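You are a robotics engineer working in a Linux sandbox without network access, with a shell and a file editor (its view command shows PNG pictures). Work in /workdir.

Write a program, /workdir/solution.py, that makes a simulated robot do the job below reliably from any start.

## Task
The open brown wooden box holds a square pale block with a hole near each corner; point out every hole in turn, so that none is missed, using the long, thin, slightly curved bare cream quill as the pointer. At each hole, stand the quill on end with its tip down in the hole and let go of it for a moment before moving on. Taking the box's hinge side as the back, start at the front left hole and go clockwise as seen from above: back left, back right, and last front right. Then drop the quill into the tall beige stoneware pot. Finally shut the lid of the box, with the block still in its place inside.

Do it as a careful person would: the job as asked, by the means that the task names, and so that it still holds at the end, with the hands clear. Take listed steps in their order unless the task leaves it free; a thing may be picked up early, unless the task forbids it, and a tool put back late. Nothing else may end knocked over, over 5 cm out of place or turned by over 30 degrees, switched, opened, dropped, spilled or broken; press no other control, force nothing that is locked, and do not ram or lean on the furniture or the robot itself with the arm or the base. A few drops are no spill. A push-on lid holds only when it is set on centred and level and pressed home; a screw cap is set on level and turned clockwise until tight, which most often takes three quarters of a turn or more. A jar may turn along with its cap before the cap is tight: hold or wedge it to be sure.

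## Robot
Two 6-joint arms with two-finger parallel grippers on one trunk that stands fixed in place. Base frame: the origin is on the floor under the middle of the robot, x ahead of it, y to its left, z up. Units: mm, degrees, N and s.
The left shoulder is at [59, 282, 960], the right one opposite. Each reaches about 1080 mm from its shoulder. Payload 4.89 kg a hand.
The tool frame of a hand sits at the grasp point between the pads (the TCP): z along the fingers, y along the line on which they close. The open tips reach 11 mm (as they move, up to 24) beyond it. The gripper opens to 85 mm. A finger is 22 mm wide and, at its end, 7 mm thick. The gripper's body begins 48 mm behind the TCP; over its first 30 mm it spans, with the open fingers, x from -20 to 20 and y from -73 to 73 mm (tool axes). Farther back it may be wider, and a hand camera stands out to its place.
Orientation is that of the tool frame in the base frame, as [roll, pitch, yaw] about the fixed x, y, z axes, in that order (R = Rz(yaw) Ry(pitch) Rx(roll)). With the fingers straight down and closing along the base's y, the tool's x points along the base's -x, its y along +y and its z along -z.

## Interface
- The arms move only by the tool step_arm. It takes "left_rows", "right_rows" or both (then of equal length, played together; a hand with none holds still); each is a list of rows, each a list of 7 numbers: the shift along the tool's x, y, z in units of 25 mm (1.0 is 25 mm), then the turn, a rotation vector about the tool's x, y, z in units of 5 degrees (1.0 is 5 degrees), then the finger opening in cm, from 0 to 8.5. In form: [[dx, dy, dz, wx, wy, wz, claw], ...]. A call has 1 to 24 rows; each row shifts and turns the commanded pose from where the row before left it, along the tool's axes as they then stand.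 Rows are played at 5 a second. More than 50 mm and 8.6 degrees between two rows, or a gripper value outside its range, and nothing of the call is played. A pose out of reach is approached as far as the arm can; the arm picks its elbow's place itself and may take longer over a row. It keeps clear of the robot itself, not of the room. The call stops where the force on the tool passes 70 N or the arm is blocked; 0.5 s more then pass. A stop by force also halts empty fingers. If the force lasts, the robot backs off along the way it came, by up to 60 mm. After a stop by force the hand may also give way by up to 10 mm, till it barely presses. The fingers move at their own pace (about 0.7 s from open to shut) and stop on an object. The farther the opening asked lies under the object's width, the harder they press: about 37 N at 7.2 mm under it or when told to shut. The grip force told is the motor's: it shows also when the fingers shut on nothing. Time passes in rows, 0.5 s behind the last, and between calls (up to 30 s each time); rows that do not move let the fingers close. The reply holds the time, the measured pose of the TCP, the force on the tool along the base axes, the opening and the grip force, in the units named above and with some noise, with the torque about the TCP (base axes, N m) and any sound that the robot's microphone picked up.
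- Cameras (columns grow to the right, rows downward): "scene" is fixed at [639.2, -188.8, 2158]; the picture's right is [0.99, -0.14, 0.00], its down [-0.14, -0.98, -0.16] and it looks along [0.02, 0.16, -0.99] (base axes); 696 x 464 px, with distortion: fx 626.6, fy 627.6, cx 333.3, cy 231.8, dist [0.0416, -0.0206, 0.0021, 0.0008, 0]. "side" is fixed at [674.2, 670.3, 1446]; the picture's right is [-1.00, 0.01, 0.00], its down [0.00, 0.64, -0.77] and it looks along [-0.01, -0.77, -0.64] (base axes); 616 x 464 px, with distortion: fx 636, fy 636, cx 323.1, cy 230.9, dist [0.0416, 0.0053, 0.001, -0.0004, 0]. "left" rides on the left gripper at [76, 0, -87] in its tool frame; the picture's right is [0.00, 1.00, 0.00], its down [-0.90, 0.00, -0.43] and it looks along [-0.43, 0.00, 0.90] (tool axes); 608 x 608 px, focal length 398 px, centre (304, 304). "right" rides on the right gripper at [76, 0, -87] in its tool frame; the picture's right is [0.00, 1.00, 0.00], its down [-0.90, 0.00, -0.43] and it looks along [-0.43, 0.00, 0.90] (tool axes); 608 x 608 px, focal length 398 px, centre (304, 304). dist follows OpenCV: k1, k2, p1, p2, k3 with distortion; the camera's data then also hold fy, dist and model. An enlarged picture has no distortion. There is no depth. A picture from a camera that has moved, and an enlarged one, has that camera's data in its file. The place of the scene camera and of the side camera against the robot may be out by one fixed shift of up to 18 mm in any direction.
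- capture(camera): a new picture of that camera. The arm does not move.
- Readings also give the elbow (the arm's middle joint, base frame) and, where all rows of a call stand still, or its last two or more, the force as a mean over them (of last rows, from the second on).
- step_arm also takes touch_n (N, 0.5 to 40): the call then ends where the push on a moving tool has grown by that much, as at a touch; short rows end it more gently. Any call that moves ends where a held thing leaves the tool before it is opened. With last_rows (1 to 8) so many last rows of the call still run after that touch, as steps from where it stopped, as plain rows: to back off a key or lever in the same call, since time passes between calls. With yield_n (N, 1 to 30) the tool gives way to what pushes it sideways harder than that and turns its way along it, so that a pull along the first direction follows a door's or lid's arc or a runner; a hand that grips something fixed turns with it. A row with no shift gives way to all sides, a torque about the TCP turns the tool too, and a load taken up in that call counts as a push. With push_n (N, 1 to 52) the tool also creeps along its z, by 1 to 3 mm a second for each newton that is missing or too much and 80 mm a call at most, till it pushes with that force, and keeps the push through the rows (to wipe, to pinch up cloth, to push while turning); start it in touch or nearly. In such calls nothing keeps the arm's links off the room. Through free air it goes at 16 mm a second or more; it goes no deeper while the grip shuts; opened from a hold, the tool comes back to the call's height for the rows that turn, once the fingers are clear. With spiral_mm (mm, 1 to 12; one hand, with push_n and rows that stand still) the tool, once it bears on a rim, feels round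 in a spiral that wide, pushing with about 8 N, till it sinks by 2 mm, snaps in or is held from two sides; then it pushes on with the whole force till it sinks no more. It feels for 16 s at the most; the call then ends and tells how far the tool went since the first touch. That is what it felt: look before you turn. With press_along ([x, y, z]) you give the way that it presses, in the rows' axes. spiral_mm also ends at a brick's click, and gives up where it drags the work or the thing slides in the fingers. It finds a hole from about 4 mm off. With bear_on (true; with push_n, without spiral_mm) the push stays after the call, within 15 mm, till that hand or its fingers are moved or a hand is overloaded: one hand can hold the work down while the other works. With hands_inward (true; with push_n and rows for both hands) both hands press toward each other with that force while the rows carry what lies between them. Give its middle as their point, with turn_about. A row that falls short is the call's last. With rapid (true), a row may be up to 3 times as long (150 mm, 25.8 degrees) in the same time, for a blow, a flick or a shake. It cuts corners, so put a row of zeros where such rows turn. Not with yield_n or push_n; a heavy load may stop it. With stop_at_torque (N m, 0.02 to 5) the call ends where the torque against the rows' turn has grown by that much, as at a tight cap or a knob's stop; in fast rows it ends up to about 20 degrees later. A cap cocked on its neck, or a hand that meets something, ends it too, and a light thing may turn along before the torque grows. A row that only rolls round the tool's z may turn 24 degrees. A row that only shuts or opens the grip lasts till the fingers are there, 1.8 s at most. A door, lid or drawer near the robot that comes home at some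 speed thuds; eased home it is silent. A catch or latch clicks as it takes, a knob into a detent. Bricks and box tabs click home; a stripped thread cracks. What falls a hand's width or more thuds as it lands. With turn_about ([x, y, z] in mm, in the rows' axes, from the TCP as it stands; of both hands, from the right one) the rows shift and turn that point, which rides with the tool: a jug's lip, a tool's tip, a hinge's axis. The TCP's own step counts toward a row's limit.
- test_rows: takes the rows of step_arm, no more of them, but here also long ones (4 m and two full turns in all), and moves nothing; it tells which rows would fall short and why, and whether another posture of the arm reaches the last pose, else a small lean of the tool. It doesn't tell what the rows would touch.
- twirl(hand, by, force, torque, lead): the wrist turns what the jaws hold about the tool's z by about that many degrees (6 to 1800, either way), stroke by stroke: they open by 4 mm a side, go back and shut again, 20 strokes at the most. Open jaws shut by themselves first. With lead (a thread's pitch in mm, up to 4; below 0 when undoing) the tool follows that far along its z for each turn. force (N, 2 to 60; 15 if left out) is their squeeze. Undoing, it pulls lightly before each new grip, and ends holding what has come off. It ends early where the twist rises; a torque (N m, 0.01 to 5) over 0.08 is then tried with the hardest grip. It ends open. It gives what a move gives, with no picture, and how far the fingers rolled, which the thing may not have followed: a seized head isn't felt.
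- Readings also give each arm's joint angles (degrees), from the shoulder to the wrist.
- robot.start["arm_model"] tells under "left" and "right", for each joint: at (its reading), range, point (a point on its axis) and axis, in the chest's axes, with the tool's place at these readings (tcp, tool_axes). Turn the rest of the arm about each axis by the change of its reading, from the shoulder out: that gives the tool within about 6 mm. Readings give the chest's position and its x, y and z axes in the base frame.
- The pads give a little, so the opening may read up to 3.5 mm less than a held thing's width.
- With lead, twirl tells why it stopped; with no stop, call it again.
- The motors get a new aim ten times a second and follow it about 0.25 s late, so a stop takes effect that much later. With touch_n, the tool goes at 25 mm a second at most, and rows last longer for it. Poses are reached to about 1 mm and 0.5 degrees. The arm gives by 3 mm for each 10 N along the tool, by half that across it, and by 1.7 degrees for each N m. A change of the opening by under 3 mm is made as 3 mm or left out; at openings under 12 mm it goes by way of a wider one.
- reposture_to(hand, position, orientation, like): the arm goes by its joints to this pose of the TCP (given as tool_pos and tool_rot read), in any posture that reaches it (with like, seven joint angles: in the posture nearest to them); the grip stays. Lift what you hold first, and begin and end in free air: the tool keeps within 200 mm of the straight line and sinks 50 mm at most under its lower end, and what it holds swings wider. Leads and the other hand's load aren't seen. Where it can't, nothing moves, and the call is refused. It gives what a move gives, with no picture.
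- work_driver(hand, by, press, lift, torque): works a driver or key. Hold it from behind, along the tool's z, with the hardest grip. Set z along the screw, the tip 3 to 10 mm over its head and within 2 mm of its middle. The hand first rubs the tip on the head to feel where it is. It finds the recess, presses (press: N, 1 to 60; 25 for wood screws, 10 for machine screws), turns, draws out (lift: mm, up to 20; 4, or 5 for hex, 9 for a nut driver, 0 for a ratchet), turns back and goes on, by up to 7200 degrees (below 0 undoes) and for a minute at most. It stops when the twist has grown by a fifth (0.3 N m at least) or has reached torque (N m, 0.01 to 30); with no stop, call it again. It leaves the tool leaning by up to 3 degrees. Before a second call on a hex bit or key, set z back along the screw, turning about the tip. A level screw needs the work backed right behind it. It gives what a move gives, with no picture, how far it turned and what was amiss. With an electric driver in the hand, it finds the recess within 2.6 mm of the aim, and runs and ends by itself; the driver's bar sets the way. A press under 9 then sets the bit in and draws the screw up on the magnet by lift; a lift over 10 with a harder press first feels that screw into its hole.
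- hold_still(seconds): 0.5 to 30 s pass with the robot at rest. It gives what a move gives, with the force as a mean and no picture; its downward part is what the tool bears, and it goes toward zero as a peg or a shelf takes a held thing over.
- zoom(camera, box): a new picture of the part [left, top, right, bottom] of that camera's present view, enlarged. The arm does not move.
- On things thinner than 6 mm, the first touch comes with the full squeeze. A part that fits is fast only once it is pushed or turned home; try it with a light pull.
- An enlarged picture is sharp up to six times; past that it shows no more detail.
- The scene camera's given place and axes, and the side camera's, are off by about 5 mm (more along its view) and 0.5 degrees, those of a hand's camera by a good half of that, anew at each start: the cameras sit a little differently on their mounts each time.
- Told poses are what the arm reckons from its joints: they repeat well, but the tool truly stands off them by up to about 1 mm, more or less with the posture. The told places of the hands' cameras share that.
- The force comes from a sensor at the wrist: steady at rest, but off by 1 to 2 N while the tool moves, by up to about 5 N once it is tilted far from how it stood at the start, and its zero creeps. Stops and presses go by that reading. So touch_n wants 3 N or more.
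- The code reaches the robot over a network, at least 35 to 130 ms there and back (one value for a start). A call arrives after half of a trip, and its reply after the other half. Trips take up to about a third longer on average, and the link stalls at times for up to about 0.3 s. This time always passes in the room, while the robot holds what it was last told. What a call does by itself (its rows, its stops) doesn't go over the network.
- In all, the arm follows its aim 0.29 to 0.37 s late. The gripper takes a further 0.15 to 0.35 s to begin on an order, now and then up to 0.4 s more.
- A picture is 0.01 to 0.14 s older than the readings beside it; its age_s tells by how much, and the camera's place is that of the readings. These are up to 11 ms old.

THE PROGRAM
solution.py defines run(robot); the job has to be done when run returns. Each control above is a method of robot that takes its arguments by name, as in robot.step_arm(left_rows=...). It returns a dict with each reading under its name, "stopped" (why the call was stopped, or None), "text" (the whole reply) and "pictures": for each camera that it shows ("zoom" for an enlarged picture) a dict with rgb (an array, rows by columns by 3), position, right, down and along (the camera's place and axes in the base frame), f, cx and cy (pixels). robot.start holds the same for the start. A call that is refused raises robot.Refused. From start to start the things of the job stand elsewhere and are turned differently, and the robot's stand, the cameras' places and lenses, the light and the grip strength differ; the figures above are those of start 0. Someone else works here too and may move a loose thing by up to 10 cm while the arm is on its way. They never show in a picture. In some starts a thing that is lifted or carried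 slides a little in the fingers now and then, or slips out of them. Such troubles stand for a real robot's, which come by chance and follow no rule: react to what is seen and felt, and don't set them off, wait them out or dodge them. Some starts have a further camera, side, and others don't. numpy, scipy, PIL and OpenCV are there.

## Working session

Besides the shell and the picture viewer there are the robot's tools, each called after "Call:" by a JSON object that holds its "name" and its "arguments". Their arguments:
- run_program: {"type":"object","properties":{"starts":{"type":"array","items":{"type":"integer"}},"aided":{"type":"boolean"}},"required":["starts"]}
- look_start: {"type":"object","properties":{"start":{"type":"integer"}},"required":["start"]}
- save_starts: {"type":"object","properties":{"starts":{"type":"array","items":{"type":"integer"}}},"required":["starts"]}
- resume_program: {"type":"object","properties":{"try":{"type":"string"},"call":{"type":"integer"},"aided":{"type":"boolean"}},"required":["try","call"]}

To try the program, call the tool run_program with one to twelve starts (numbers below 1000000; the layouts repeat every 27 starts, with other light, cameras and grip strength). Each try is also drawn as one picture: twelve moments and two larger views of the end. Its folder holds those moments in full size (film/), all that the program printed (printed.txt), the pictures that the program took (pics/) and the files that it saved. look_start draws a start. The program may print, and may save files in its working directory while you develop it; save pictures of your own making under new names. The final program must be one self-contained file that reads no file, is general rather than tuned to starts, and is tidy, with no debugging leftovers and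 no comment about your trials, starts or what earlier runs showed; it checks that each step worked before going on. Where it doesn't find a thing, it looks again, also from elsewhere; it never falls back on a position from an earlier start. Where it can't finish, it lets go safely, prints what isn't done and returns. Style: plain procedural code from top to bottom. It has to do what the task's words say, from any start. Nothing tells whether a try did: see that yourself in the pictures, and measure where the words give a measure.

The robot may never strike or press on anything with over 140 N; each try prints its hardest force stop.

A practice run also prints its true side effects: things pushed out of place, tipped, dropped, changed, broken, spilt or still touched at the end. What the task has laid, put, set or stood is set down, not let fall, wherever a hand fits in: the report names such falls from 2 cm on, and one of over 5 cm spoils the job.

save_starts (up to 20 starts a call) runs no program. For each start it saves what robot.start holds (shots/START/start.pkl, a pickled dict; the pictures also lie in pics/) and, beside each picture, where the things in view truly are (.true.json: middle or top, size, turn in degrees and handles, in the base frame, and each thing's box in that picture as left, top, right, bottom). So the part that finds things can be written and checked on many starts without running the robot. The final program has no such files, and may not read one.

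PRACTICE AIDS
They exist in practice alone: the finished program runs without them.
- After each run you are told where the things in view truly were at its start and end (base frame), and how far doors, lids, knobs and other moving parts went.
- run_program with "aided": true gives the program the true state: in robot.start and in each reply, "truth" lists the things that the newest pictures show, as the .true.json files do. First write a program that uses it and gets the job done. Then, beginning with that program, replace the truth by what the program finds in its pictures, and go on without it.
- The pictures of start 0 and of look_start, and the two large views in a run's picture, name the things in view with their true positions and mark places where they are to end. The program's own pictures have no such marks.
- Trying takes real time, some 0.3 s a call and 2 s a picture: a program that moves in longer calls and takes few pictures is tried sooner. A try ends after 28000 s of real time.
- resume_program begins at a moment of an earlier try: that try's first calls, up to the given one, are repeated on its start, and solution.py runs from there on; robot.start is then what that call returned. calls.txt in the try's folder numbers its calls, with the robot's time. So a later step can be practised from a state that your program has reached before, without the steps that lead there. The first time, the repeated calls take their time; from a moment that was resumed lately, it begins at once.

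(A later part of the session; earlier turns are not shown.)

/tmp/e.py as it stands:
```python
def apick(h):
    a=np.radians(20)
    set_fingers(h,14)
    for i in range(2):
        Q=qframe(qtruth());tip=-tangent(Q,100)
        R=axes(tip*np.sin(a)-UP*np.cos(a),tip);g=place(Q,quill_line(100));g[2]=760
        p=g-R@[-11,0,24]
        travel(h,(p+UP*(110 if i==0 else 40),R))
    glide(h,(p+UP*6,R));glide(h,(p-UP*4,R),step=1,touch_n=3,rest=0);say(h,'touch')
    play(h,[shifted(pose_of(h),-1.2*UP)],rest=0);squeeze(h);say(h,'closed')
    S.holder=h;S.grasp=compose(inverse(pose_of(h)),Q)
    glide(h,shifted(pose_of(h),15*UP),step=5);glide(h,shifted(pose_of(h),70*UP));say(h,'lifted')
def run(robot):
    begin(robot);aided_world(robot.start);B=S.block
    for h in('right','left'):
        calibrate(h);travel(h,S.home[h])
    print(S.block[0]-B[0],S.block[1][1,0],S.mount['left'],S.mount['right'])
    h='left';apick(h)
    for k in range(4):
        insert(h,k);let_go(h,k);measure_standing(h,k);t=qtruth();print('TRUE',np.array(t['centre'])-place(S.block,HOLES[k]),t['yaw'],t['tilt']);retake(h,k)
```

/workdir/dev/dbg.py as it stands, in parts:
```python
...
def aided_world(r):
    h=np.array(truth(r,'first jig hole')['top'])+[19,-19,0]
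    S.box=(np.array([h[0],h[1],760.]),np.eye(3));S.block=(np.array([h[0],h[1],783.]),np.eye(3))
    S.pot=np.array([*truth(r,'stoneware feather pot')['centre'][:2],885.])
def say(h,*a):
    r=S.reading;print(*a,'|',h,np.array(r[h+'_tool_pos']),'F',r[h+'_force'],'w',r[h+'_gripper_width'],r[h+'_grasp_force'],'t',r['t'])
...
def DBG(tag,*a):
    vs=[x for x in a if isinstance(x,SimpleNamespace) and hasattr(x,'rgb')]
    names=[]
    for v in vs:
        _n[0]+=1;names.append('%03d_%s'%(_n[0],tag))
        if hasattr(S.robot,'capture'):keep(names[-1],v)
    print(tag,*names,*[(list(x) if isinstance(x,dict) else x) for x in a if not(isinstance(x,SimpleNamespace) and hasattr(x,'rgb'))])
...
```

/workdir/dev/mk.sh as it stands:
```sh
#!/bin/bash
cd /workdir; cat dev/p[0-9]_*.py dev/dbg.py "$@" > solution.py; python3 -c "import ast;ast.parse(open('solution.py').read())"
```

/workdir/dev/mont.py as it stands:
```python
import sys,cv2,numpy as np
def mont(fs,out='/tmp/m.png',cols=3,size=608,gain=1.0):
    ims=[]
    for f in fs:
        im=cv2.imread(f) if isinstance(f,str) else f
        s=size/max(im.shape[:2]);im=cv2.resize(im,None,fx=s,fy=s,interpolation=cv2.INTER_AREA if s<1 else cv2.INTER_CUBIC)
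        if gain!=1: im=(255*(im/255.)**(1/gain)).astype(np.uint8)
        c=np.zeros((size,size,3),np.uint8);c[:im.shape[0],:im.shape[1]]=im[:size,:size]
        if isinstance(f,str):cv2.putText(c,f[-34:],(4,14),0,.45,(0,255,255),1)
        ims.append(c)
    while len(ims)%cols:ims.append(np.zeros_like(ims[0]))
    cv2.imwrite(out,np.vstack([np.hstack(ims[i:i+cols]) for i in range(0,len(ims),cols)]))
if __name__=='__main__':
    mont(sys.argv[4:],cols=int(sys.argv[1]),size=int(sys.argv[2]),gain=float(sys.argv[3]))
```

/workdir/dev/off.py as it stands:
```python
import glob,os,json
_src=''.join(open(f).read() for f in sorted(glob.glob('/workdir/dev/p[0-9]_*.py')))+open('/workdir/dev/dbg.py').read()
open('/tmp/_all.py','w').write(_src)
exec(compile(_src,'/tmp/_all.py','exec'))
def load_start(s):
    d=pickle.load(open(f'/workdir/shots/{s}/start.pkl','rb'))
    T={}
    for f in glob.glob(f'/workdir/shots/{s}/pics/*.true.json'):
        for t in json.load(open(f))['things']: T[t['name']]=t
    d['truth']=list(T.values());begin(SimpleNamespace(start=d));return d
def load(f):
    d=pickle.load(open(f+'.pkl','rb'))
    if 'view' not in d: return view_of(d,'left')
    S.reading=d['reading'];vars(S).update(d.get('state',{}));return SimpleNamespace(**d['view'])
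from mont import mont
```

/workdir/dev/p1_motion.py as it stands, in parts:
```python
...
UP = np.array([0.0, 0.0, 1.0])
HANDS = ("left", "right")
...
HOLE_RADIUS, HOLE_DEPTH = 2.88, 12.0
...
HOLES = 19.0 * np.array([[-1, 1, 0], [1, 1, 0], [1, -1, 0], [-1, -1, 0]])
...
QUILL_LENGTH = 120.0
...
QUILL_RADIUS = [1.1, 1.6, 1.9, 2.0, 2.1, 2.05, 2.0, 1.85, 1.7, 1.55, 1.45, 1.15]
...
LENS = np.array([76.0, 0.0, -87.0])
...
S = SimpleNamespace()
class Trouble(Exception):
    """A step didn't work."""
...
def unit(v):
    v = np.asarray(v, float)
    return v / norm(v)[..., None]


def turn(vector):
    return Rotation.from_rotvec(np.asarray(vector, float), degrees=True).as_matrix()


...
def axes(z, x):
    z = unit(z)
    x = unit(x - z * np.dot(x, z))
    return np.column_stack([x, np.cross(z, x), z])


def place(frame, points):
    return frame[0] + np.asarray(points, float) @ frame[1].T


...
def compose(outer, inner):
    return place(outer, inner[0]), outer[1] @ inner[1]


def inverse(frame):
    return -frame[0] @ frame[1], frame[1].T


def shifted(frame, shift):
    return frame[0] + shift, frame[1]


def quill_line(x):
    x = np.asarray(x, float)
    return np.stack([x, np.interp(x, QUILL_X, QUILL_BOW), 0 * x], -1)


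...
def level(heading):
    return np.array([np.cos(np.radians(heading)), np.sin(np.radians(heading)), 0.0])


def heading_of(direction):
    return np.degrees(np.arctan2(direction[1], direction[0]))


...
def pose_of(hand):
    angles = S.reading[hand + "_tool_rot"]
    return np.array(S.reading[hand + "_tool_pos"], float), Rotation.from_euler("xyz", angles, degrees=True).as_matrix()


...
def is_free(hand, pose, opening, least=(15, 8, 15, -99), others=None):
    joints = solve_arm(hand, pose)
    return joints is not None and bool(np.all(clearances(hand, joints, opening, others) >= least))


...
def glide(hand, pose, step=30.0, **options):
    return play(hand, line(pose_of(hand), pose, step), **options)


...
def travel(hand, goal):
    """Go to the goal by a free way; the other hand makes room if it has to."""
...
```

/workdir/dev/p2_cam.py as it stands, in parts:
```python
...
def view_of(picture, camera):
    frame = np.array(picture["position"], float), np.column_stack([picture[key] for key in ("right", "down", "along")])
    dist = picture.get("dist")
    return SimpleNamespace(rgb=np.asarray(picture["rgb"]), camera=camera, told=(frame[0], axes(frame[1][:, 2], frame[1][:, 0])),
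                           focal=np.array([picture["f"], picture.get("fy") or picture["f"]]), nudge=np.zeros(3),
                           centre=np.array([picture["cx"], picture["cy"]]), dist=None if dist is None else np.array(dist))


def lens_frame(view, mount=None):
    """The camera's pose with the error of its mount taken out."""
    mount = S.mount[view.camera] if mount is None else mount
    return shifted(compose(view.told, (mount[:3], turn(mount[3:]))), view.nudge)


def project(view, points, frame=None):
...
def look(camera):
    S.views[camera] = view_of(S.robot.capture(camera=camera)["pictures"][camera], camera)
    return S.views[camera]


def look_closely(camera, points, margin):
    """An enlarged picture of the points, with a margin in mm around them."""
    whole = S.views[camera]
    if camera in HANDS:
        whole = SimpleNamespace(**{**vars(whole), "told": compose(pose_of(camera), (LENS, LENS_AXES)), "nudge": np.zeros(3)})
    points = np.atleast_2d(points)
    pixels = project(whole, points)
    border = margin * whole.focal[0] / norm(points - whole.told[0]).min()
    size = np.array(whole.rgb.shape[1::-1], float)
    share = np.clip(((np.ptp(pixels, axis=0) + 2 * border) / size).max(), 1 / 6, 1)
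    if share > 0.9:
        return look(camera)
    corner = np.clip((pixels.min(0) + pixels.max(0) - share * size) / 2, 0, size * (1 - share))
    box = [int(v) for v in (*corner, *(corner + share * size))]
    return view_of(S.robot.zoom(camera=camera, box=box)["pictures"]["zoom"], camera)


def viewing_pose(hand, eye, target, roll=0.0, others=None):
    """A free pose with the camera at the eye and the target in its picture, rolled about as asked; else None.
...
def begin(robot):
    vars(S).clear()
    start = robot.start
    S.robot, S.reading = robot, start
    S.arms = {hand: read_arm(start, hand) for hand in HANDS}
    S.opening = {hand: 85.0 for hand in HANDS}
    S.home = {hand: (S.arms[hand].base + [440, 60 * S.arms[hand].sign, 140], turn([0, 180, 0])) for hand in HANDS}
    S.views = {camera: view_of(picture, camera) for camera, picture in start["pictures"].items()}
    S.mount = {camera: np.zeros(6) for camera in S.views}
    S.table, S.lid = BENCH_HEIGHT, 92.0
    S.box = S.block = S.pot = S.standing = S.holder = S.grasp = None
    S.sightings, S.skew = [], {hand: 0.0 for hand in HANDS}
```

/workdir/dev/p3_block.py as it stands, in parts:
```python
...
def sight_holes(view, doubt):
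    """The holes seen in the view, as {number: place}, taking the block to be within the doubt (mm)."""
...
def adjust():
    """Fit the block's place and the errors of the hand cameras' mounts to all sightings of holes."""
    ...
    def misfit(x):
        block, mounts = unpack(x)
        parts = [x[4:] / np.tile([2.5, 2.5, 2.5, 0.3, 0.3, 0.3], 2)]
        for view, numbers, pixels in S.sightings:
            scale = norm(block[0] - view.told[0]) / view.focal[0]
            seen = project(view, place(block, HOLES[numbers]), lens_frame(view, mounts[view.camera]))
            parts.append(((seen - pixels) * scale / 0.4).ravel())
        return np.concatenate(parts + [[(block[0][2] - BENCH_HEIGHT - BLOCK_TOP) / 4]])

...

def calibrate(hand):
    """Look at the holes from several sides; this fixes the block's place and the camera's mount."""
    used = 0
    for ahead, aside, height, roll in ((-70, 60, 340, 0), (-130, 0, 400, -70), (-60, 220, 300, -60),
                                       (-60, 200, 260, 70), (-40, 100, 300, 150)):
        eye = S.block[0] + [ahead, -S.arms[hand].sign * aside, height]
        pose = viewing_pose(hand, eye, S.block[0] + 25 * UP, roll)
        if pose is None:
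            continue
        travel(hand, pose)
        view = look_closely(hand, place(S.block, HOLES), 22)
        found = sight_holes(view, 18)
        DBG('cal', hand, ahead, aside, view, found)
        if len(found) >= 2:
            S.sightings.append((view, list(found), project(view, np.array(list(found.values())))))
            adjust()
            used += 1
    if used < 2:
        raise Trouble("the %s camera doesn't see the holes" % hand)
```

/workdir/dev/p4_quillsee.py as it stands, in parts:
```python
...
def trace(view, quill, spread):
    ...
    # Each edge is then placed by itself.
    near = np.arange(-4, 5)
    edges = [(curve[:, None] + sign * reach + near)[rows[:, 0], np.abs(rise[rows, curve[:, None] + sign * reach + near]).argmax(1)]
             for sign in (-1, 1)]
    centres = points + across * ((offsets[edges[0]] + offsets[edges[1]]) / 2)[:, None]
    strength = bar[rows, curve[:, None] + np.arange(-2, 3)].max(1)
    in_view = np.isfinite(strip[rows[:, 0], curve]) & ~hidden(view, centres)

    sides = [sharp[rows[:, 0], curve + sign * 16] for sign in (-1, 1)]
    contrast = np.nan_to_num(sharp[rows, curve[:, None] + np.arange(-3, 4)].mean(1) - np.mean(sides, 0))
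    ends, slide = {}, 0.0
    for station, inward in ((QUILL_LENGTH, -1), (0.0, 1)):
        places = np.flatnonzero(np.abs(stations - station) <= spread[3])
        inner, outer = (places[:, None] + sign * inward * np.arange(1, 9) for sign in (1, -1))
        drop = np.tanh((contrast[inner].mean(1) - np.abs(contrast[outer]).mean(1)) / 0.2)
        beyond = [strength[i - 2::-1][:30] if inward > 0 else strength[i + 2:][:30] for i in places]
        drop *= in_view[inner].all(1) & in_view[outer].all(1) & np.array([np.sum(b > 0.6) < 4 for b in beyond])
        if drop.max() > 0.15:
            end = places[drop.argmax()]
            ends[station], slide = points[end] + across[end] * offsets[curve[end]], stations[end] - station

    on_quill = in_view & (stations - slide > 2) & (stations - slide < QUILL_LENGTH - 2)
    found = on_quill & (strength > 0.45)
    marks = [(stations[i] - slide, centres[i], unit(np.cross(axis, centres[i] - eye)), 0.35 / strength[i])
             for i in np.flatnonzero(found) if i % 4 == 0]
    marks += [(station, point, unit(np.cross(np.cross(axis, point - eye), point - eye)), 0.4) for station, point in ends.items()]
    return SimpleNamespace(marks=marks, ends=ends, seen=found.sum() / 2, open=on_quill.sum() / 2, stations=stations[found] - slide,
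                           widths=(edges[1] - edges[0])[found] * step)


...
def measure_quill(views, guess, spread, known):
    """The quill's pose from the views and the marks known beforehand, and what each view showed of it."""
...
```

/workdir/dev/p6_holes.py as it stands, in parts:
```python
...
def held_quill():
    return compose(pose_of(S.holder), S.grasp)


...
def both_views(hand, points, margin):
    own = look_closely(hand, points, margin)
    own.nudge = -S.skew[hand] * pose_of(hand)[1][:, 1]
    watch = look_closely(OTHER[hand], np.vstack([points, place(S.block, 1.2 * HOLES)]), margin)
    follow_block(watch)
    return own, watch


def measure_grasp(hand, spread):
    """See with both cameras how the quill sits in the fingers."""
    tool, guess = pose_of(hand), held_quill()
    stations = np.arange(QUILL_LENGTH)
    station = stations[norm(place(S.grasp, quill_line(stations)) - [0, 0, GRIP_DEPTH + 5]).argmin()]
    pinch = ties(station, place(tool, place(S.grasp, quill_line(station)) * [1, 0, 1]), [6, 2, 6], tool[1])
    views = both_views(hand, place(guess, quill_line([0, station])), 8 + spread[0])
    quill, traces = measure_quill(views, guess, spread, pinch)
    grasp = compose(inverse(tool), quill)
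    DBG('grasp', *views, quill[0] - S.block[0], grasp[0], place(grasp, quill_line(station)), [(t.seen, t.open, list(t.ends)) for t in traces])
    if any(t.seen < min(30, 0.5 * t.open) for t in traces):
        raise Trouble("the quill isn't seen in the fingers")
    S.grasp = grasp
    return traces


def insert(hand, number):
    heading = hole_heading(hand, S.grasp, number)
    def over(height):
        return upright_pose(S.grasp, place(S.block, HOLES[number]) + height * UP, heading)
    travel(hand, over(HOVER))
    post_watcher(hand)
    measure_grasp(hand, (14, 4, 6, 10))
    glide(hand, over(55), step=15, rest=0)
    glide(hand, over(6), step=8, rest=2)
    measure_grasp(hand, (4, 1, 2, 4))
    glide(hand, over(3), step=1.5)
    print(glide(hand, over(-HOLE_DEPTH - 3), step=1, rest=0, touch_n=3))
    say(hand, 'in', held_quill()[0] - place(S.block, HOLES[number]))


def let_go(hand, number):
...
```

Call:
{"name": "run_program", "arguments": {"starts": [0], "aided": true}}

```text
start 0: the program crashed; ended at 180 s after 110 calls; force stops 0; side effects: none; picture: runs/010_start0/film.png
truly, at the start (base frame, mm): curved long quill middle [716.0, 117.0, 762.0], turned -86.0 degrees; first jig hole top [811.0, 169.0, 771.0], turned -90.0 degrees; third jig hole top [849.0, 169.0, 771.0], turned -90.0 degrees; fourth jig hole top [849.0, 131.0, 771.0], turned -90.0 degrees; second jig hole top [811.0, 131.0, 771.0], turned -90.0 degrees; stoneware feather pot middle [830.0, -304.0, 822.0], turned -6.0 degrees; chair box lid middle [882.0, 150.0, 882.0], turned to 92.1 degrees (shut 0.0, open 105.0)
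truly, at the end (base frame, mm): curved long quill middle [806.0, 125.0, 819.0], turned -174.0 degrees; first jig hole top [810.0, 170.0, 771.0], turned -89.0 degrees; third jig hole top [848.0, 170.0, 771.0], turned -89.0 degrees; fourth jig hole top [849.0, 132.0, 771.0], turned -89.0 degrees; second jig hole top [811.0, 132.0, 771.0], turned -89.0 degrees; stoneware feather pot middle [830.0, -304.0, 822.0], turned -6.0 degrees; chair box lid middle [883.0, 150.0, 882.0], turned to 92.6 degrees (shut 0.0, open 105.0); wooden chair box middle [830.0, 150.0, 795.0], turned -90.0 degrees; four-hole leg jig middle [829.0, 151.0, 774.0], turned -89.0 degrees; dark grey feather middle [982.0, -10.0, 763.0], turned 65.0 degrees; thick quill rail middle [1031.0, 35.0, 762.0], turned -112.0 degrees; pencil middle [1025.0, 275.0, 764.0], turned 3.0 degrees; small spotted feather middle [1060.0, 24.0, 763.0], turned 6.0 degrees; pointed clear quill tube middle [1090.0, 68.0, 762.0], turned -92.0 degrees; plywood gluing jig middle [995.0, 385.0, 765.0], turned -90.0 degrees; thin clear quill tube middle [1092.0, -1.0, 761.0], turned -54.0 degrees
truly, parts that move: chair box lid turns from 0 (shut) to 105 (open) degrees: 92.1 at the start, 92.1 to 92.6 on the way, 92.6 at the end
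row 15 (left hand): the force on the tool changed by as much as was asked; the commanded pose now lies on the row's line, as far along as the tool got
in [-0.52  0.49 -6.82] | left [840.6 173.5 879.8] F [-2.0, 1.7, 1.0] w 3.6 32.2 t 126.7
leant | left [830.5 174.  879.1] F [-2.3, 1.7, 0.0] w 3.6 32.8 t 128.4
stand 021_stand 022_stand [  1.05  -1.28 -11.94] [-0.22  0.07  0.97] [ 0.02 -1.    0.07] [(np.float64(95.5), np.float64(97.0), [120.0]), (np.float64(101.5), np.float64(103.5), [])]
TRUE [-12.78   2.89  45.2 ] 156.0 103
True
retaken | left [817.6 174.3 875.2] F [-2.8, 2.0, 0.4] w 3.6 32.7 t 142.8
grasp 023_grasp 024_grasp [ 17.97 -17.74  85.15] [76.74  7.11 76.22] [ 3.02 -1.97 13.8 ] [(np.float64(85.0), np.float64(85.0), [0.0]), (np.float64(83.0), np.float64(83.0), [0.0])]
grasp 025_grasp 026_grasp [ 20.21 -19.08  10.68] [73.45  6.78 73.71] [-0.05 -1.59 10.94] [(np.float64(81.0), np.float64(81.0), [0.0]), (np.float64(78.0), np.float64(78.5), [])]
stopped in row 4 (left hand): the force on the tool changed by as much as was asked; the commanded pose now lies on the row's line, as far along as the tool got
in [0.25 0.34 4.66] | left [841.8 137.  892.3] F [-2.2, 1.3, 1.2] w 3.6 32.3 t 157.4
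leant | left [830.3 136.9 891.5] F [-1.9, 1.2, 0.0] w 3.6 32.2 t 159.3
stand 027_stand 028_stand [  0.18   0.96 -12.01] [ 0.02 -0.08  1.  ] [-0.33 -0.94 -0.07] [(np.float64(1.5), np.float64(104.0), []), (np.float64(28.5), np.float64(104.5), [120.0])]
TRUE [-43.65  -7.15  35.2 ] -174.0 139
False
retaken | left [841.3 122.3 880. ] F [-2.4, 1.4, 0.2] w 0.0 29.9 t 173.4
grasp 029_grasp 030_grasp [-15.41 -20.49  78.33] [77.09  6.86 85.76] [ 1.79 -0.38 25.01] [(np.float64(0.5), np.float64(89.5), []), (np.float64(17.0), np.float64(98.0), [120.0])]
Traceback (most recent call last):
  File "solution.py", line 896, in run
    insert(h,k);let_go(h,k);measure_standing(h,k);t=qtruth();print('TRUE',np.array(t['centre'])-place(S.block,HOLES[k]),t['yaw'],t['tilt']);retake(h,k)
    ~~~~~~^^^^^
  File "solution.py", line 775, in insert
    measure_grasp(hand, (14, 4, 6, 10))
    ~~~~~~~~~~~~~^^^^^^^^^^^^^^^^^^^^^^
  File "solution.py", line 764, in measure_grasp
    raise Trouble("the quill isn't seen in the fingers")
<run_path>.Trouble: the quill isn't seen in the fingers
```

```bash
cd /workdir/runs/010_start0; grep -v ^cal printed.txt | sed 's/np.float64//g' | cut -c1-230 | head -24; python3 ../../dev/mont.py 4 450 1.3 01[5-9]*.png 02[0-8]*.png
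```

```text
[ 1.11 -0.53  0.8 ] 0.0003228259723322086 [ 0.27 -0.05  0.13 -0.14  0.02 -0.09] [ 7.01 -0.72  2.5   0.1  -0.   -0.2 ]
touch | left [718.1  79.3 786.8] F [-0.2, -0.3, 1.7] w 13.9 0.2 t 68.6
closed | left [718.2  79.2 786.7] F [-0.6, 0.1, 4.1] w 2.7 31.1 t 73.2
lifted | left [718.1  79.2 870.5] F [-0.8, -0.1, 0.0] w 2.7 31.2 t 76.3
grasp 011_grasp 012_grasp [-18.97  19.4   85.89] [82.8   8.22 56.61] [-3.68 -1.94 26.83] [((80.5), (81.5), [0.0]), ((74.5), (106.5), [0.0])]
grasp 013_grasp 014_grasp [-18.68  19.45   5.23] [83.17  8.97 57.32] [-1.82 -1.45 26.43] [((37.5), (44.5), []), ((82.5), (91.0), [])]
stopped in row 8 (left hand): the force on the tool changed by as much as was asked; the commanded pose now lies on the row's line, as far along as the tool got
in [ 0.3   0.56 -1.15] | left [787.4 172.3 880.9] F [-2.3, 1.7, 1.5] w 2.7 31.5 t 93.9
leant | left [776.7 172.2 879. ] F [-2.2, 2.0, 1.3] w 2.7 31.2 t 95.8
stand 015_stand 016_stand [  1.27  -1.   -11.78] [-0.21  0.1   0.97] [-0.12 -0.99  0.08] [((58.5), (59.0), [120.0]), ((103.0), (106.0), [120.0])]
TRUE [-12.95   5.16  45.2 ] 147.0 102
True
retaken | left [780.5 177.3 874.7] F [-3.1, 2.3, 0.3] w 3.6 33.0 t 110.0
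grasp 017_grasp 018_grasp [19.63 18.47 86.12] [74.93  6.75 77.35] [ 1.94 -2.54 14.11] [((82.5), (84.0), [0.0]), ((78.0), (89.0), [0.0])]
grasp 019_grasp 020_grasp [19.66 19.8  10.81] [71.19  6.52 74.5 ] [-0.18 -1.42 10.75] [((79.5), (79.5), [0.0]), ((75.5), (76.0), [0.0])]
stopped in row 15 (left hand): the force on the tool changed by as much as was asked; the commanded pose now lies on the row's line, as far along as the tool got
in [-0.52  0.49 -6.82] | left [840.6 173.5 879.8] F [-2.0, 1.7, 1.0] w 3.6 32.2 t 126.7
leant | left [830.5 174.  879.1] F [-2.3, 1.7, 0.0] w 3.6 32.8 t 128.4
stand 021_stand 022_stand [  1.05  -1.28 -11.94] [-0.22  0.07  0.97] [ 0.02 -1.    0.07] [((95.5), (97.0), [120.0]), ((101.5), (103.5), [])]
TRUE [-12.78   2.89  45.2 ] 156.0 103
True
retaken | left [817.6 174.3 875.2] F [-2.8, 2.0, 0.4] w 3.6 32.7 t 142.8
grasp 023_grasp 024_grasp [ 17.97 -17.74  85.15] [76.74  7.11 76.22] [ 3.02 -1.97 13.8 ] [((85.0), (85.0), [0.0]), ((83.0), (83.0), [0.0])]
grasp 025_grasp 026_grasp [ 20.21 -19.08  10.68] [73.45  6.78 73.71] [-0.05 -1.59 10.94] [((81.0), (81.0), [0.0]), ((78.0), (78.5), [])]
```

View /tmp/m.png

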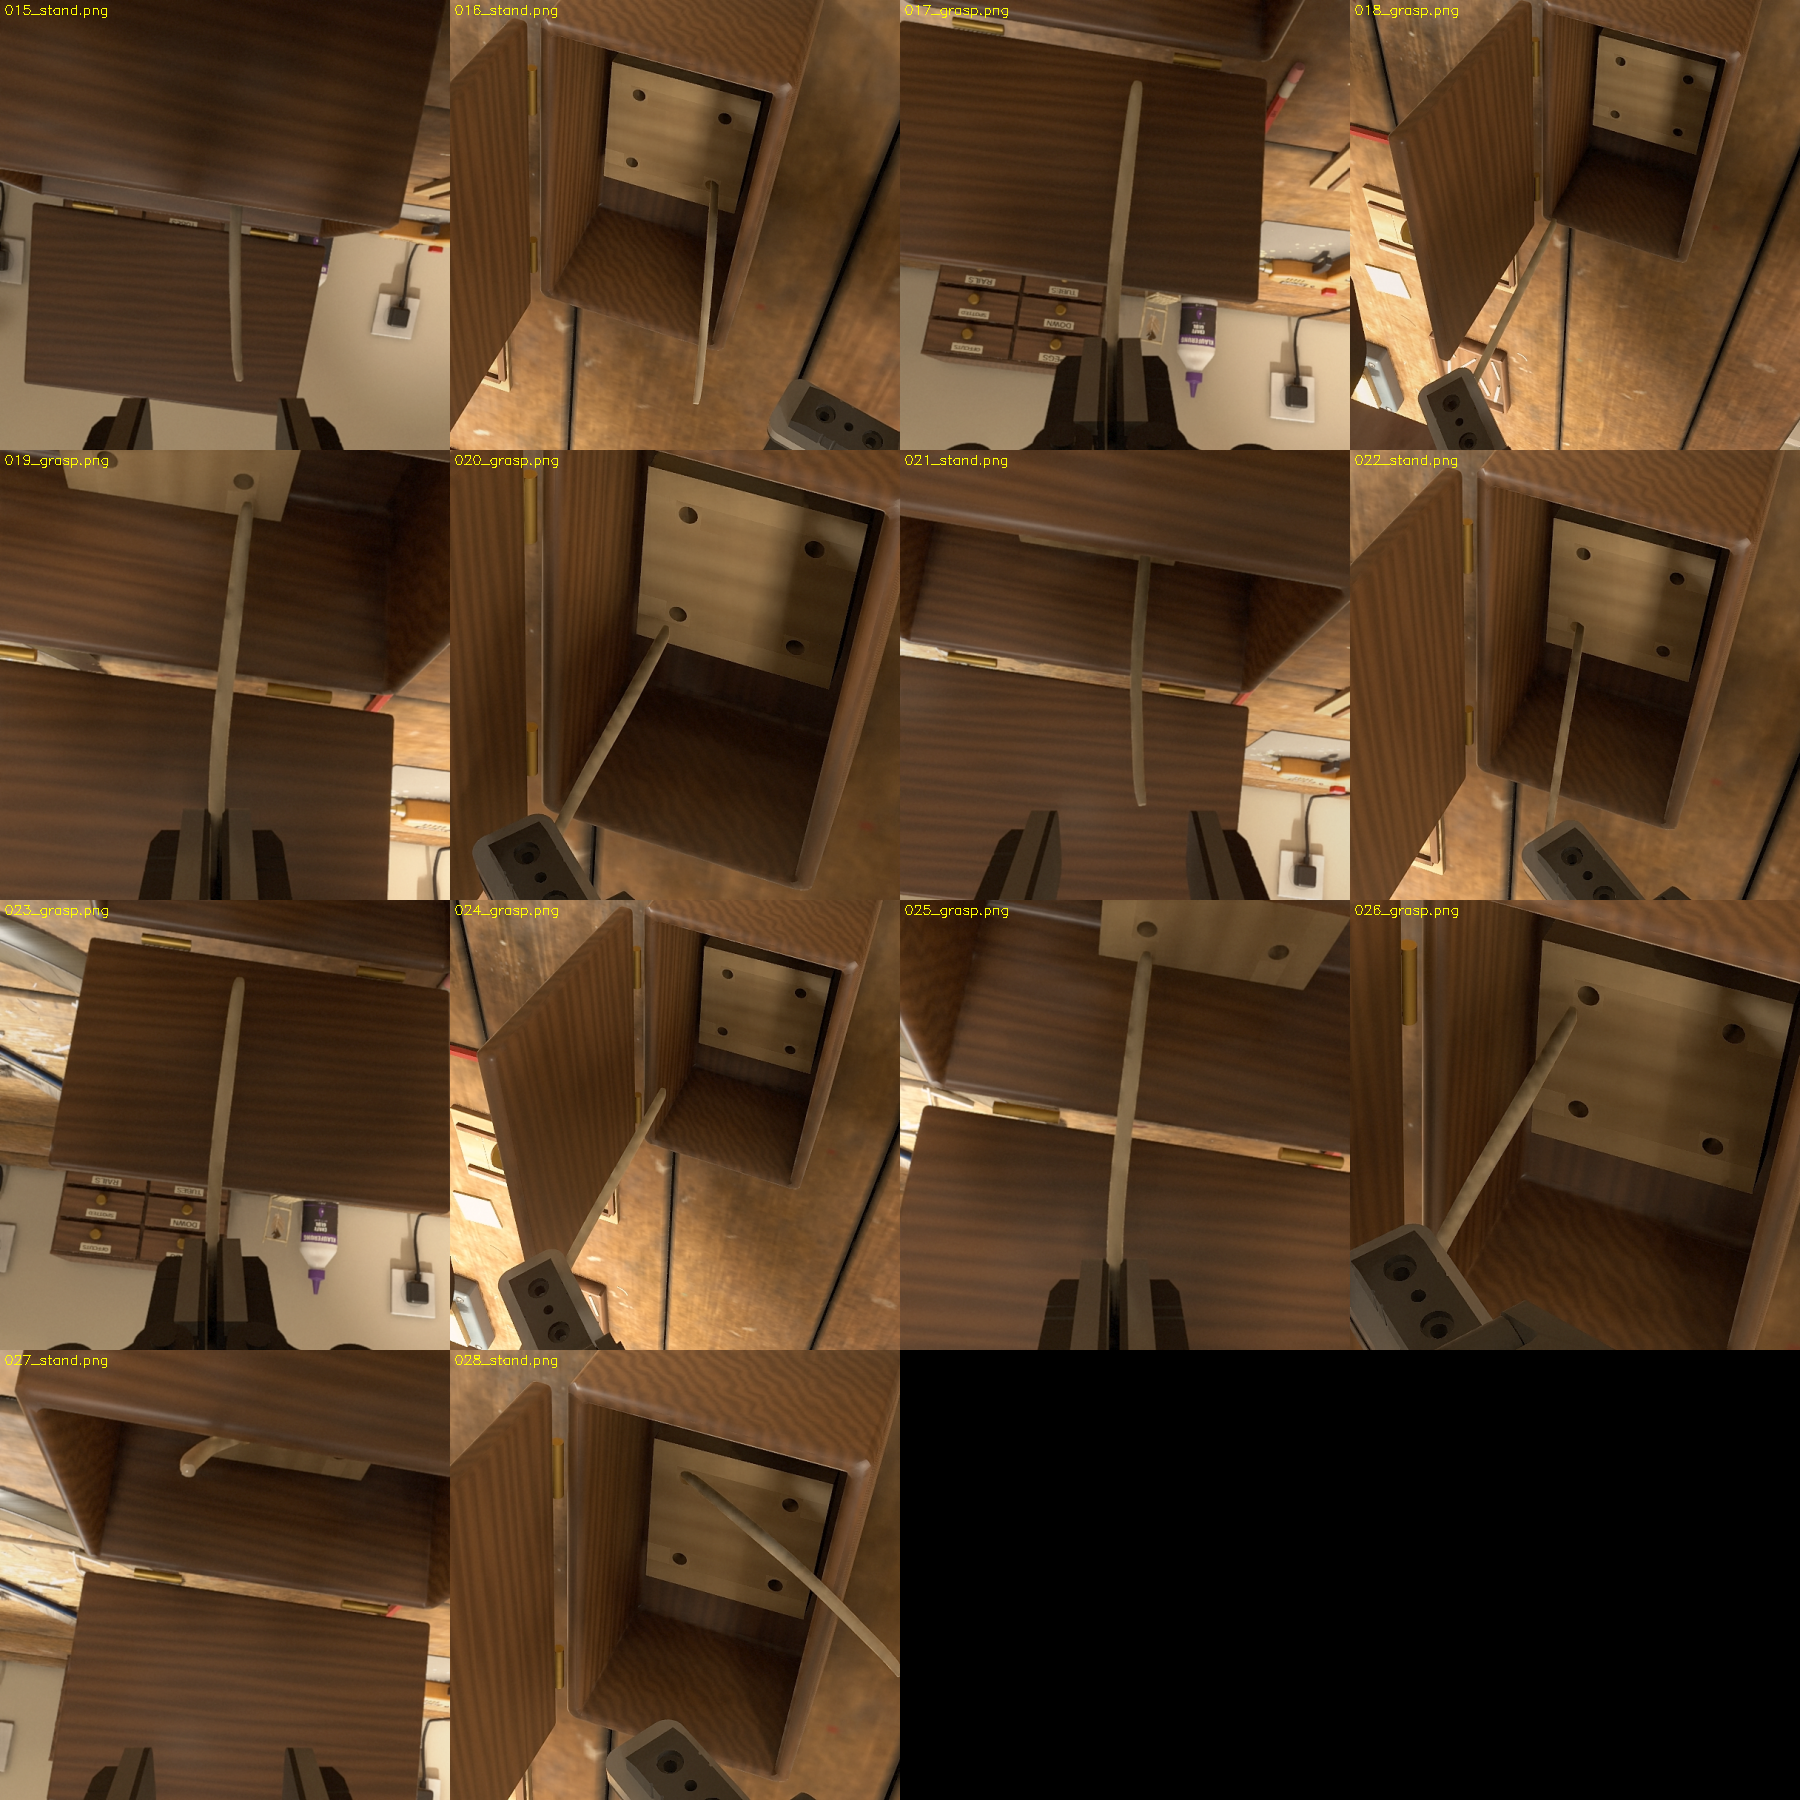

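```bash
cd /workdir; python3 - <<'E'
p='/workdir/dev/p4_quillsee.py';s=open(p).read()
a=s.index("    sides = [sharp");b=s.index("    on_quill =")
s=s[:a]+'''    # An end counts only where it shows against an even ground.
    ground = np.nan_to_num(np.mean([sharp[rows, curve[:, None] + sign * np.arange(14, 19)] for sign in (-1, 1)], (0, 2)))
    contrast = np.abs(np.nan_to_num(sharp[rows, curve[:, None] + np.arange(-3, 4)].mean(1) - ground))
    ends, slide = {}, 0.0
    for station, inward in ((QUILL_LENGTH, -1), (0.0, 1)):
        places = np.flatnonzero(np.abs(stations - station) <= spread[3])
        inner, outer = (places[:, None] + sign * inward * np.arange(1, 9) for sign in (1, -1))
        drop = contrast[inner].mean(1) - contrast[outer].mean(1)
        even = np.abs(ground[inner].mean(1) - ground[outer].mean(1)) < 0.6 * drop
        last = [np.sum(strength[i::-inward][3:33] > 0.6) < 4 for i in places]
        drop *= even & last & in_view[inner].all(1) & in_view[outer].all(1)
        if drop.max() > 0.04:
            end = places[drop.argmax()]
            point = points[end] + across[end] * offsets[curve[end]]
            slant = abs(axis @ unit(point - eye))
            ends[station] = point + inward * axis * QUILL_RADIUS[0] * slant / np.sqrt(1.05 - slant ** 2)
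            slide = (ends[station] - points[end]) @ axis + stations[end] - station

'''+s[b:]
open(p,'w').write(s)
p='/workdir/dev/p2_cam.py';s=open(p).read()
s=s.replace("    S.sightings, S.skew = [], {hand: 0.0 for hand in HANDS}","    S.sightings = []")
s=s.replace(", nudge=np.zeros(3),",",").replace(', "nudge": np.zeros(3)','').replace("return shifted(compose(view.told, (mount[:3], turn(mount[3:]))), view.nudge)","return compose(view.told, (mount[:3], turn(mount[3:])))")
open(p,'w').write(s)
p='/workdir/dev/p6_holes.py';s=open(p).read()
s=s.replace("    own.nudge = -S.skew[hand] * pose_of(hand)[1][:, 1]\n","")
s=s.replace("""    print(glide(hand, over(-HOLE_DEPTH - 3), step=1, rest=0, touch_n=3))
""","""    print(glide(hand, over(-HOLE_DEPTH - 3), step=1, rest=0, touch_n=3)[:20])
""")
s=s.replace("""    say(hand, 'in', held_quill()[0] - place(S.block, HOLES[number]))
""","""    say(hand, 'in', held_quill()[0] - place(S.block, HOLES[number]))
    assert held_quill()[0][2] < S.block[0][2] - 8
""")
s=s.replace("[(t.seen, t.open, list(t.ends)) for t in traces]","[(float(t.seen), float(t.open), list(t.ends)) for t in traces]")
open(p,'w').write(s)
p='/workdir/dev/p3_block.py';s=open(p).read()
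a=s.index('def calibrate')
s=s[:a]+'''def take_sighting(hand, pose, weight):
    travel(hand, pose)
    view = look_closely(hand, place(S.block, HOLES), 22)
    found = sight_holes(view, 18)
    DBG('cal', hand, view, found)
    if len(found) >= 2:
        S.sightings.append((view, list(found), project(view, np.array(list(found.values()))), weight))
        adjust()
    return len(found) >= 2


def calibrate(hand):
    """Look at the holes from several sides; this fixes the block's place and the camera's mount."""
    used = 0
    for ahead, aside, height, roll in ((-70, 60, 340, 0), (-60, 220, 300, -60), (-60, 200, 260, 70), (-40, 100, 300, 150)):
        eye = S.block[0] + [ahead, -S.arms[hand].sign * aside, height]
        pose = viewing_pose(hand, eye, S.block[0] + 25 * UP, roll)
        used += pose is not None and take_sighting(hand, pose, 1)
    if used < 2:
        raise Trouble("the %s camera doesn't see the holes" % hand)


def calibrate_close(hand):
    """Sight the holes from as near, and with the hand turned as it is at work."""
    straight = heading_of(S.box[1][:, 0])
    for heading, slant in itertools.product(sorted(range(-45, 46, 15), key=abs), (45, 55)):
        ahead = level(straight + heading)
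        orientation = axes(ahead * np.sin(np.radians(slant)) - UP * np.cos(np.radians(slant)), -UP)
        pose = place(S.block, [10, 0, 0]) - 112 * ahead + 135 * UP - orientation @ LENS, orientation
        if is_free(hand, pose, S.opening[hand], (15, 10, 0, 0)):
            return take_sighting(hand, pose, 3)
    return False
'''
s=s.replace("for view, numbers, pixels in S.sightings:","for view, numbers, pixels, weight in S.sightings:").replace("* scale / 0.4)","* scale * weight / 0.4)")
open(p,'w').write(s)
E
cat > /tmp/t.py <<'E'
import sys,time;sys.path.insert(0,'/workdir/dev')
exec(open('/workdir/dev/off.py').read())
load_start(0);ims=[]
for r,a,b in ((9,'018_z70','020_z70'),(9,'026_z8','028_z8'),(10,11,12),(10,13,14),(10,17,18),(10,19,20),(10,23,24),(10,25,26)):
    if r==10:a,b='%03d_grasp'%a,'%03d_grasp'%b
    vs=[load('runs/%03d_start0/'%r+n) for n in (a,b)];t0=time.time()
    T=pose_of('left');G=compose(T,S.grasp)
    Q,tr=measure_quill(vs,G,(14,4,6,10),[])
    g=compose(inverse(T),Q)
    print(a,Q[0]-S.block[0],g[0],[(float(t.seen),float(t.open),list(t.ends),[round(float((place(Q,quill_line(m[0]))-m[1])@m[2]),1) for m in t.marks if m[0] in(0,120)]) for t in tr])
for s in (0,12,14,8):
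    d=load_start(s);aided_world(d)
    take_sighting=lambda h,p,w:print(s,h,p[0]-S.block[0],p[1][:,2])
    for h in HANDS:S.opening[h]=14;calibrate_close(h)
E
python3 /tmp/t.py
sed -i 's/calibrate(h);travel(h,S.home\[h\])/set_fingers(h,14);calibrate(h);print(S.mount[h]);calibrate_close(h);print(S.mount[h]);travel(h,S.home[h]);set_fingers(h,85)/' /tmp/e.py; dev/mk.sh /tmp/e.py
```

```text
018_z70 [-17.36  23.89  73.24] [80.76  6.85 56.28] [(77.5, 78.5, [0.0], [0.3]), (73.0, 108.5, [0.0], [-0.8])]
026_z8 [-17.76  23.89   8.36] [83.36  7.78 57.33] [(40.5, 49.0, [], []), (105.5, 111.5, [], [])]
011_grasp [-18.73  19.43  86.37] [82.27  8.19 56.67] [(81.0, 81.0, [0.0], [0.0]), (75.0, 100.5, [], [])]
013_grasp [-18.66  19.32   8.14] [80.47  8.48 56.33] [(37.0, 45.0, [], []), (80.0, 86.5, [0.0], [0.0])]
017_grasp [19.67 18.47 86.59] [74.54  6.7  77.08] [(82.5, 84.0, [0.0], [0.0]), (77.0, 86.0, [], [])]
019_grasp [19.72 19.83  6.09] [74.61  7.06 77.69] [(84.0, 84.0, [], []), (77.5, 81.0, [], [])]
023_grasp [ 17.93 -17.76  86.07] [76.07  7.01 75.6 ] [(84.5, 84.5, [0.0], [-0.2]), (82.5, 82.5, [0.0], [0.2])]
025_grasp [ 20.38 -19.08   6.53] [76.46  7.27 76.54] [(84.5, 84.5, [], []), (82.0, 82.0, [], [])]
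0 left [ 13.26   0.   127.22] [ 0.71  0.   -0.71]
0 right [ 13.26   0.   127.22] [ 0.71  0.   -0.71]
12 left [ 13.26   0.   127.22] [ 0.71  0.   -0.71]
12 right [ 12.02   2.02 147.35] [ 0.58  0.58 -0.57]
14 left [ 13.26   0.   127.22] [ 0.71  0.   -0.71]
14 right [ 13.26   0.   127.22] [ 0.71  0.   -0.71]
8 left [ 13.26   0.   127.22] [ 0.71  0.   -0.71]
8 right [ 12.86   0.   147.35] [ 0.82  0.   -0.57]
```

Call:
{"name": "run_program", "arguments": {"starts": [0], "aided": true}}

```text
start 0: the program crashed; ended at 100 s after 45 calls; force stops 0; side effects: none; picture: runs/011_start0/film.png
truly, at the start (base frame, mm): curved long quill middle [716.0, 117.0, 762.0], turned -86.0 degrees; first jig hole top [811.0, 169.0, 771.0], turned -90.0 degrees; third jig hole top [849.0, 169.0, 771.0], turned -90.0 degrees; fourth jig hole top [849.0, 131.0, 771.0], turned -90.0 degrees; second jig hole top [811.0, 131.0, 771.0], turned -90.0 degrees; stoneware feather pot middle [830.0, -304.0, 822.0], turned -6.0 degrees; chair box lid middle [882.0, 150.0, 882.0], turned to 92.1 degrees (shut 0.0, open 105.0)
truly, at the end (base frame, mm): curved long quill middle [704.0, 181.0, 762.0], turned -86.0 degrees; first jig hole top [811.0, 169.0, 771.0], turned -90.0 degrees; third jig hole top [849.0, 169.0, 771.0], turned -90.0 degrees; fourth jig hole top [849.0, 131.0, 771.0], turned -90.0 degrees; second jig hole top [811.0, 131.0, 771.0], turned -90.0 degrees; stoneware feather pot middle [830.0, -304.0, 822.0], turned -6.0 degrees; chair box lid middle [882.0, 150.0, 882.0], turned to 92.1 degrees (shut 0.0, open 105.0); wooden chair box middle [830.0, 150.0, 795.0], turned -90.0 degrees; four-hole leg jig middle [830.0, 150.0, 774.0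], turned -90.0 degrees; dark grey feather middle [982.0, -10.0, 763.0], turned 65.0 degrees; pencil middle [1025.0, 275.0, 764.0], turned 3.0 degrees; thick quill rail middle [1031.0, 35.0, 762.0], turned -112.0 degrees; plywood gluing jig middle [995.0, 385.0, 765.0], turned -90.0 degrees; small spotted feather middle [1060.0, 24.0, 763.0], turned 6.0 degrees; pointed clear quill tube middle [1090.0, 68.0, 762.0], turned -92.0 degrees; thin clear quill tube middle [1092.0, -1.0, 761.0], turned -54.0 degrees
truly, parts that move: chair box lid turns from 0 (shut) to 105 (open) degrees: 92.1 at the start, 92.1 to 92.1 on the way, 92.1 at the end
cal 001_cal right [0, 1, 2, 3]
cal 002_cal right [0, 1, 2, 3]
cal 003_cal right [0, 1, 2, 3]
cal 004_cal right [0, 1, 2, 3]
[ 3.42 -1.41  2.5  -0.04  0.6  -0.13]
cal 005_cal right [1, 2]
[ 4.52 -0.81  3.25  0.05  0.42 -0.02]
cal 006_cal left [0, 1, 2, 3]
cal 007_cal left [0, 1, 2, 3]
cal 008_cal left [0, 1, 2, 3]
cal 009_cal left [0, 1, 2, 3]
[ 0.41  0.44 -0.36 -0.06  0.02 -0.06]
cal 010_cal left [1, 2]
[ 1.17  0.64 -0.19 -0.03 -0.1  -0.01]
[ 1.02 -0.43  1.13] -0.0008608998231335283 [ 1.17  0.64 -0.19 -0.03 -0.1  -0.01] [ 4.74 -0.96  3.38  0.03  0.39 -0.11]
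touch | left [717.9  79.5 786.8] F [-0.6, -0.4, 1.3] w 14.5 0.4 t 83.1
closed | left [718.3  79.2 786.5] F [-1.3, 0.2, 2.9] w 0.0 29.8 t 87.3
lifted | left [718.1  79.3 870.3] F [-0.5, -0.4, 0.6] w 0.0 29.9 t 90.4
grasp 011_grasp 012_grasp [-18.57  19.18  85.69] [83.57  7.07 56.11] [-2.76 -0.   25.04] [(0.0, 80.0, []), (10.0, 99.5, [])]
Traceback (most recent call last):
  File "solution.py", line 914, in run
    insert(h,k);let_go(h,k);measure_standing(h,k);t=qtruth();print('TRUE',np.array(t['centre'])-place(S.block,HOLES[k]),t['yaw'],t['tilt']);retake(h,k)
    ~~~~~~^^^^^
  File "solution.py", line 792, in insert
    measure_grasp(hand, (14, 4, 6, 10))
    ~~~~~~~~~~~~~^^^^^^^^^^^^^^^^^^^^^^
  File "solution.py", line 781, in measure_grasp
    raise Trouble("the quill isn't seen in the fingers")
<run_path>.Trouble: the quill isn't seen in the fingers
```

```bash
cd /workdir; cat > /tmp/e1.py <<'E'
def run(robot):
    begin(robot)
    for hand,x,y,roll in (('left',780,130,90),('right',780,-130,-90),('right',780,-250,90),('left',780,130,-90),('left',720,250,0),('right',720,-250,0)):
        eye=np.array([x,y,1180.]);p=viewing_pose(hand,eye,np.array([x+(120 if roll==0 else 0),y,760.]),roll)
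        if p is None:print('none',hand,x,y);continue
        travel(hand,p);DBG('sv',look(hand),hand,p[0],p[1][:,0])
E
dev/mk.sh /tmp/e1.py
```

```text
(no output)
```

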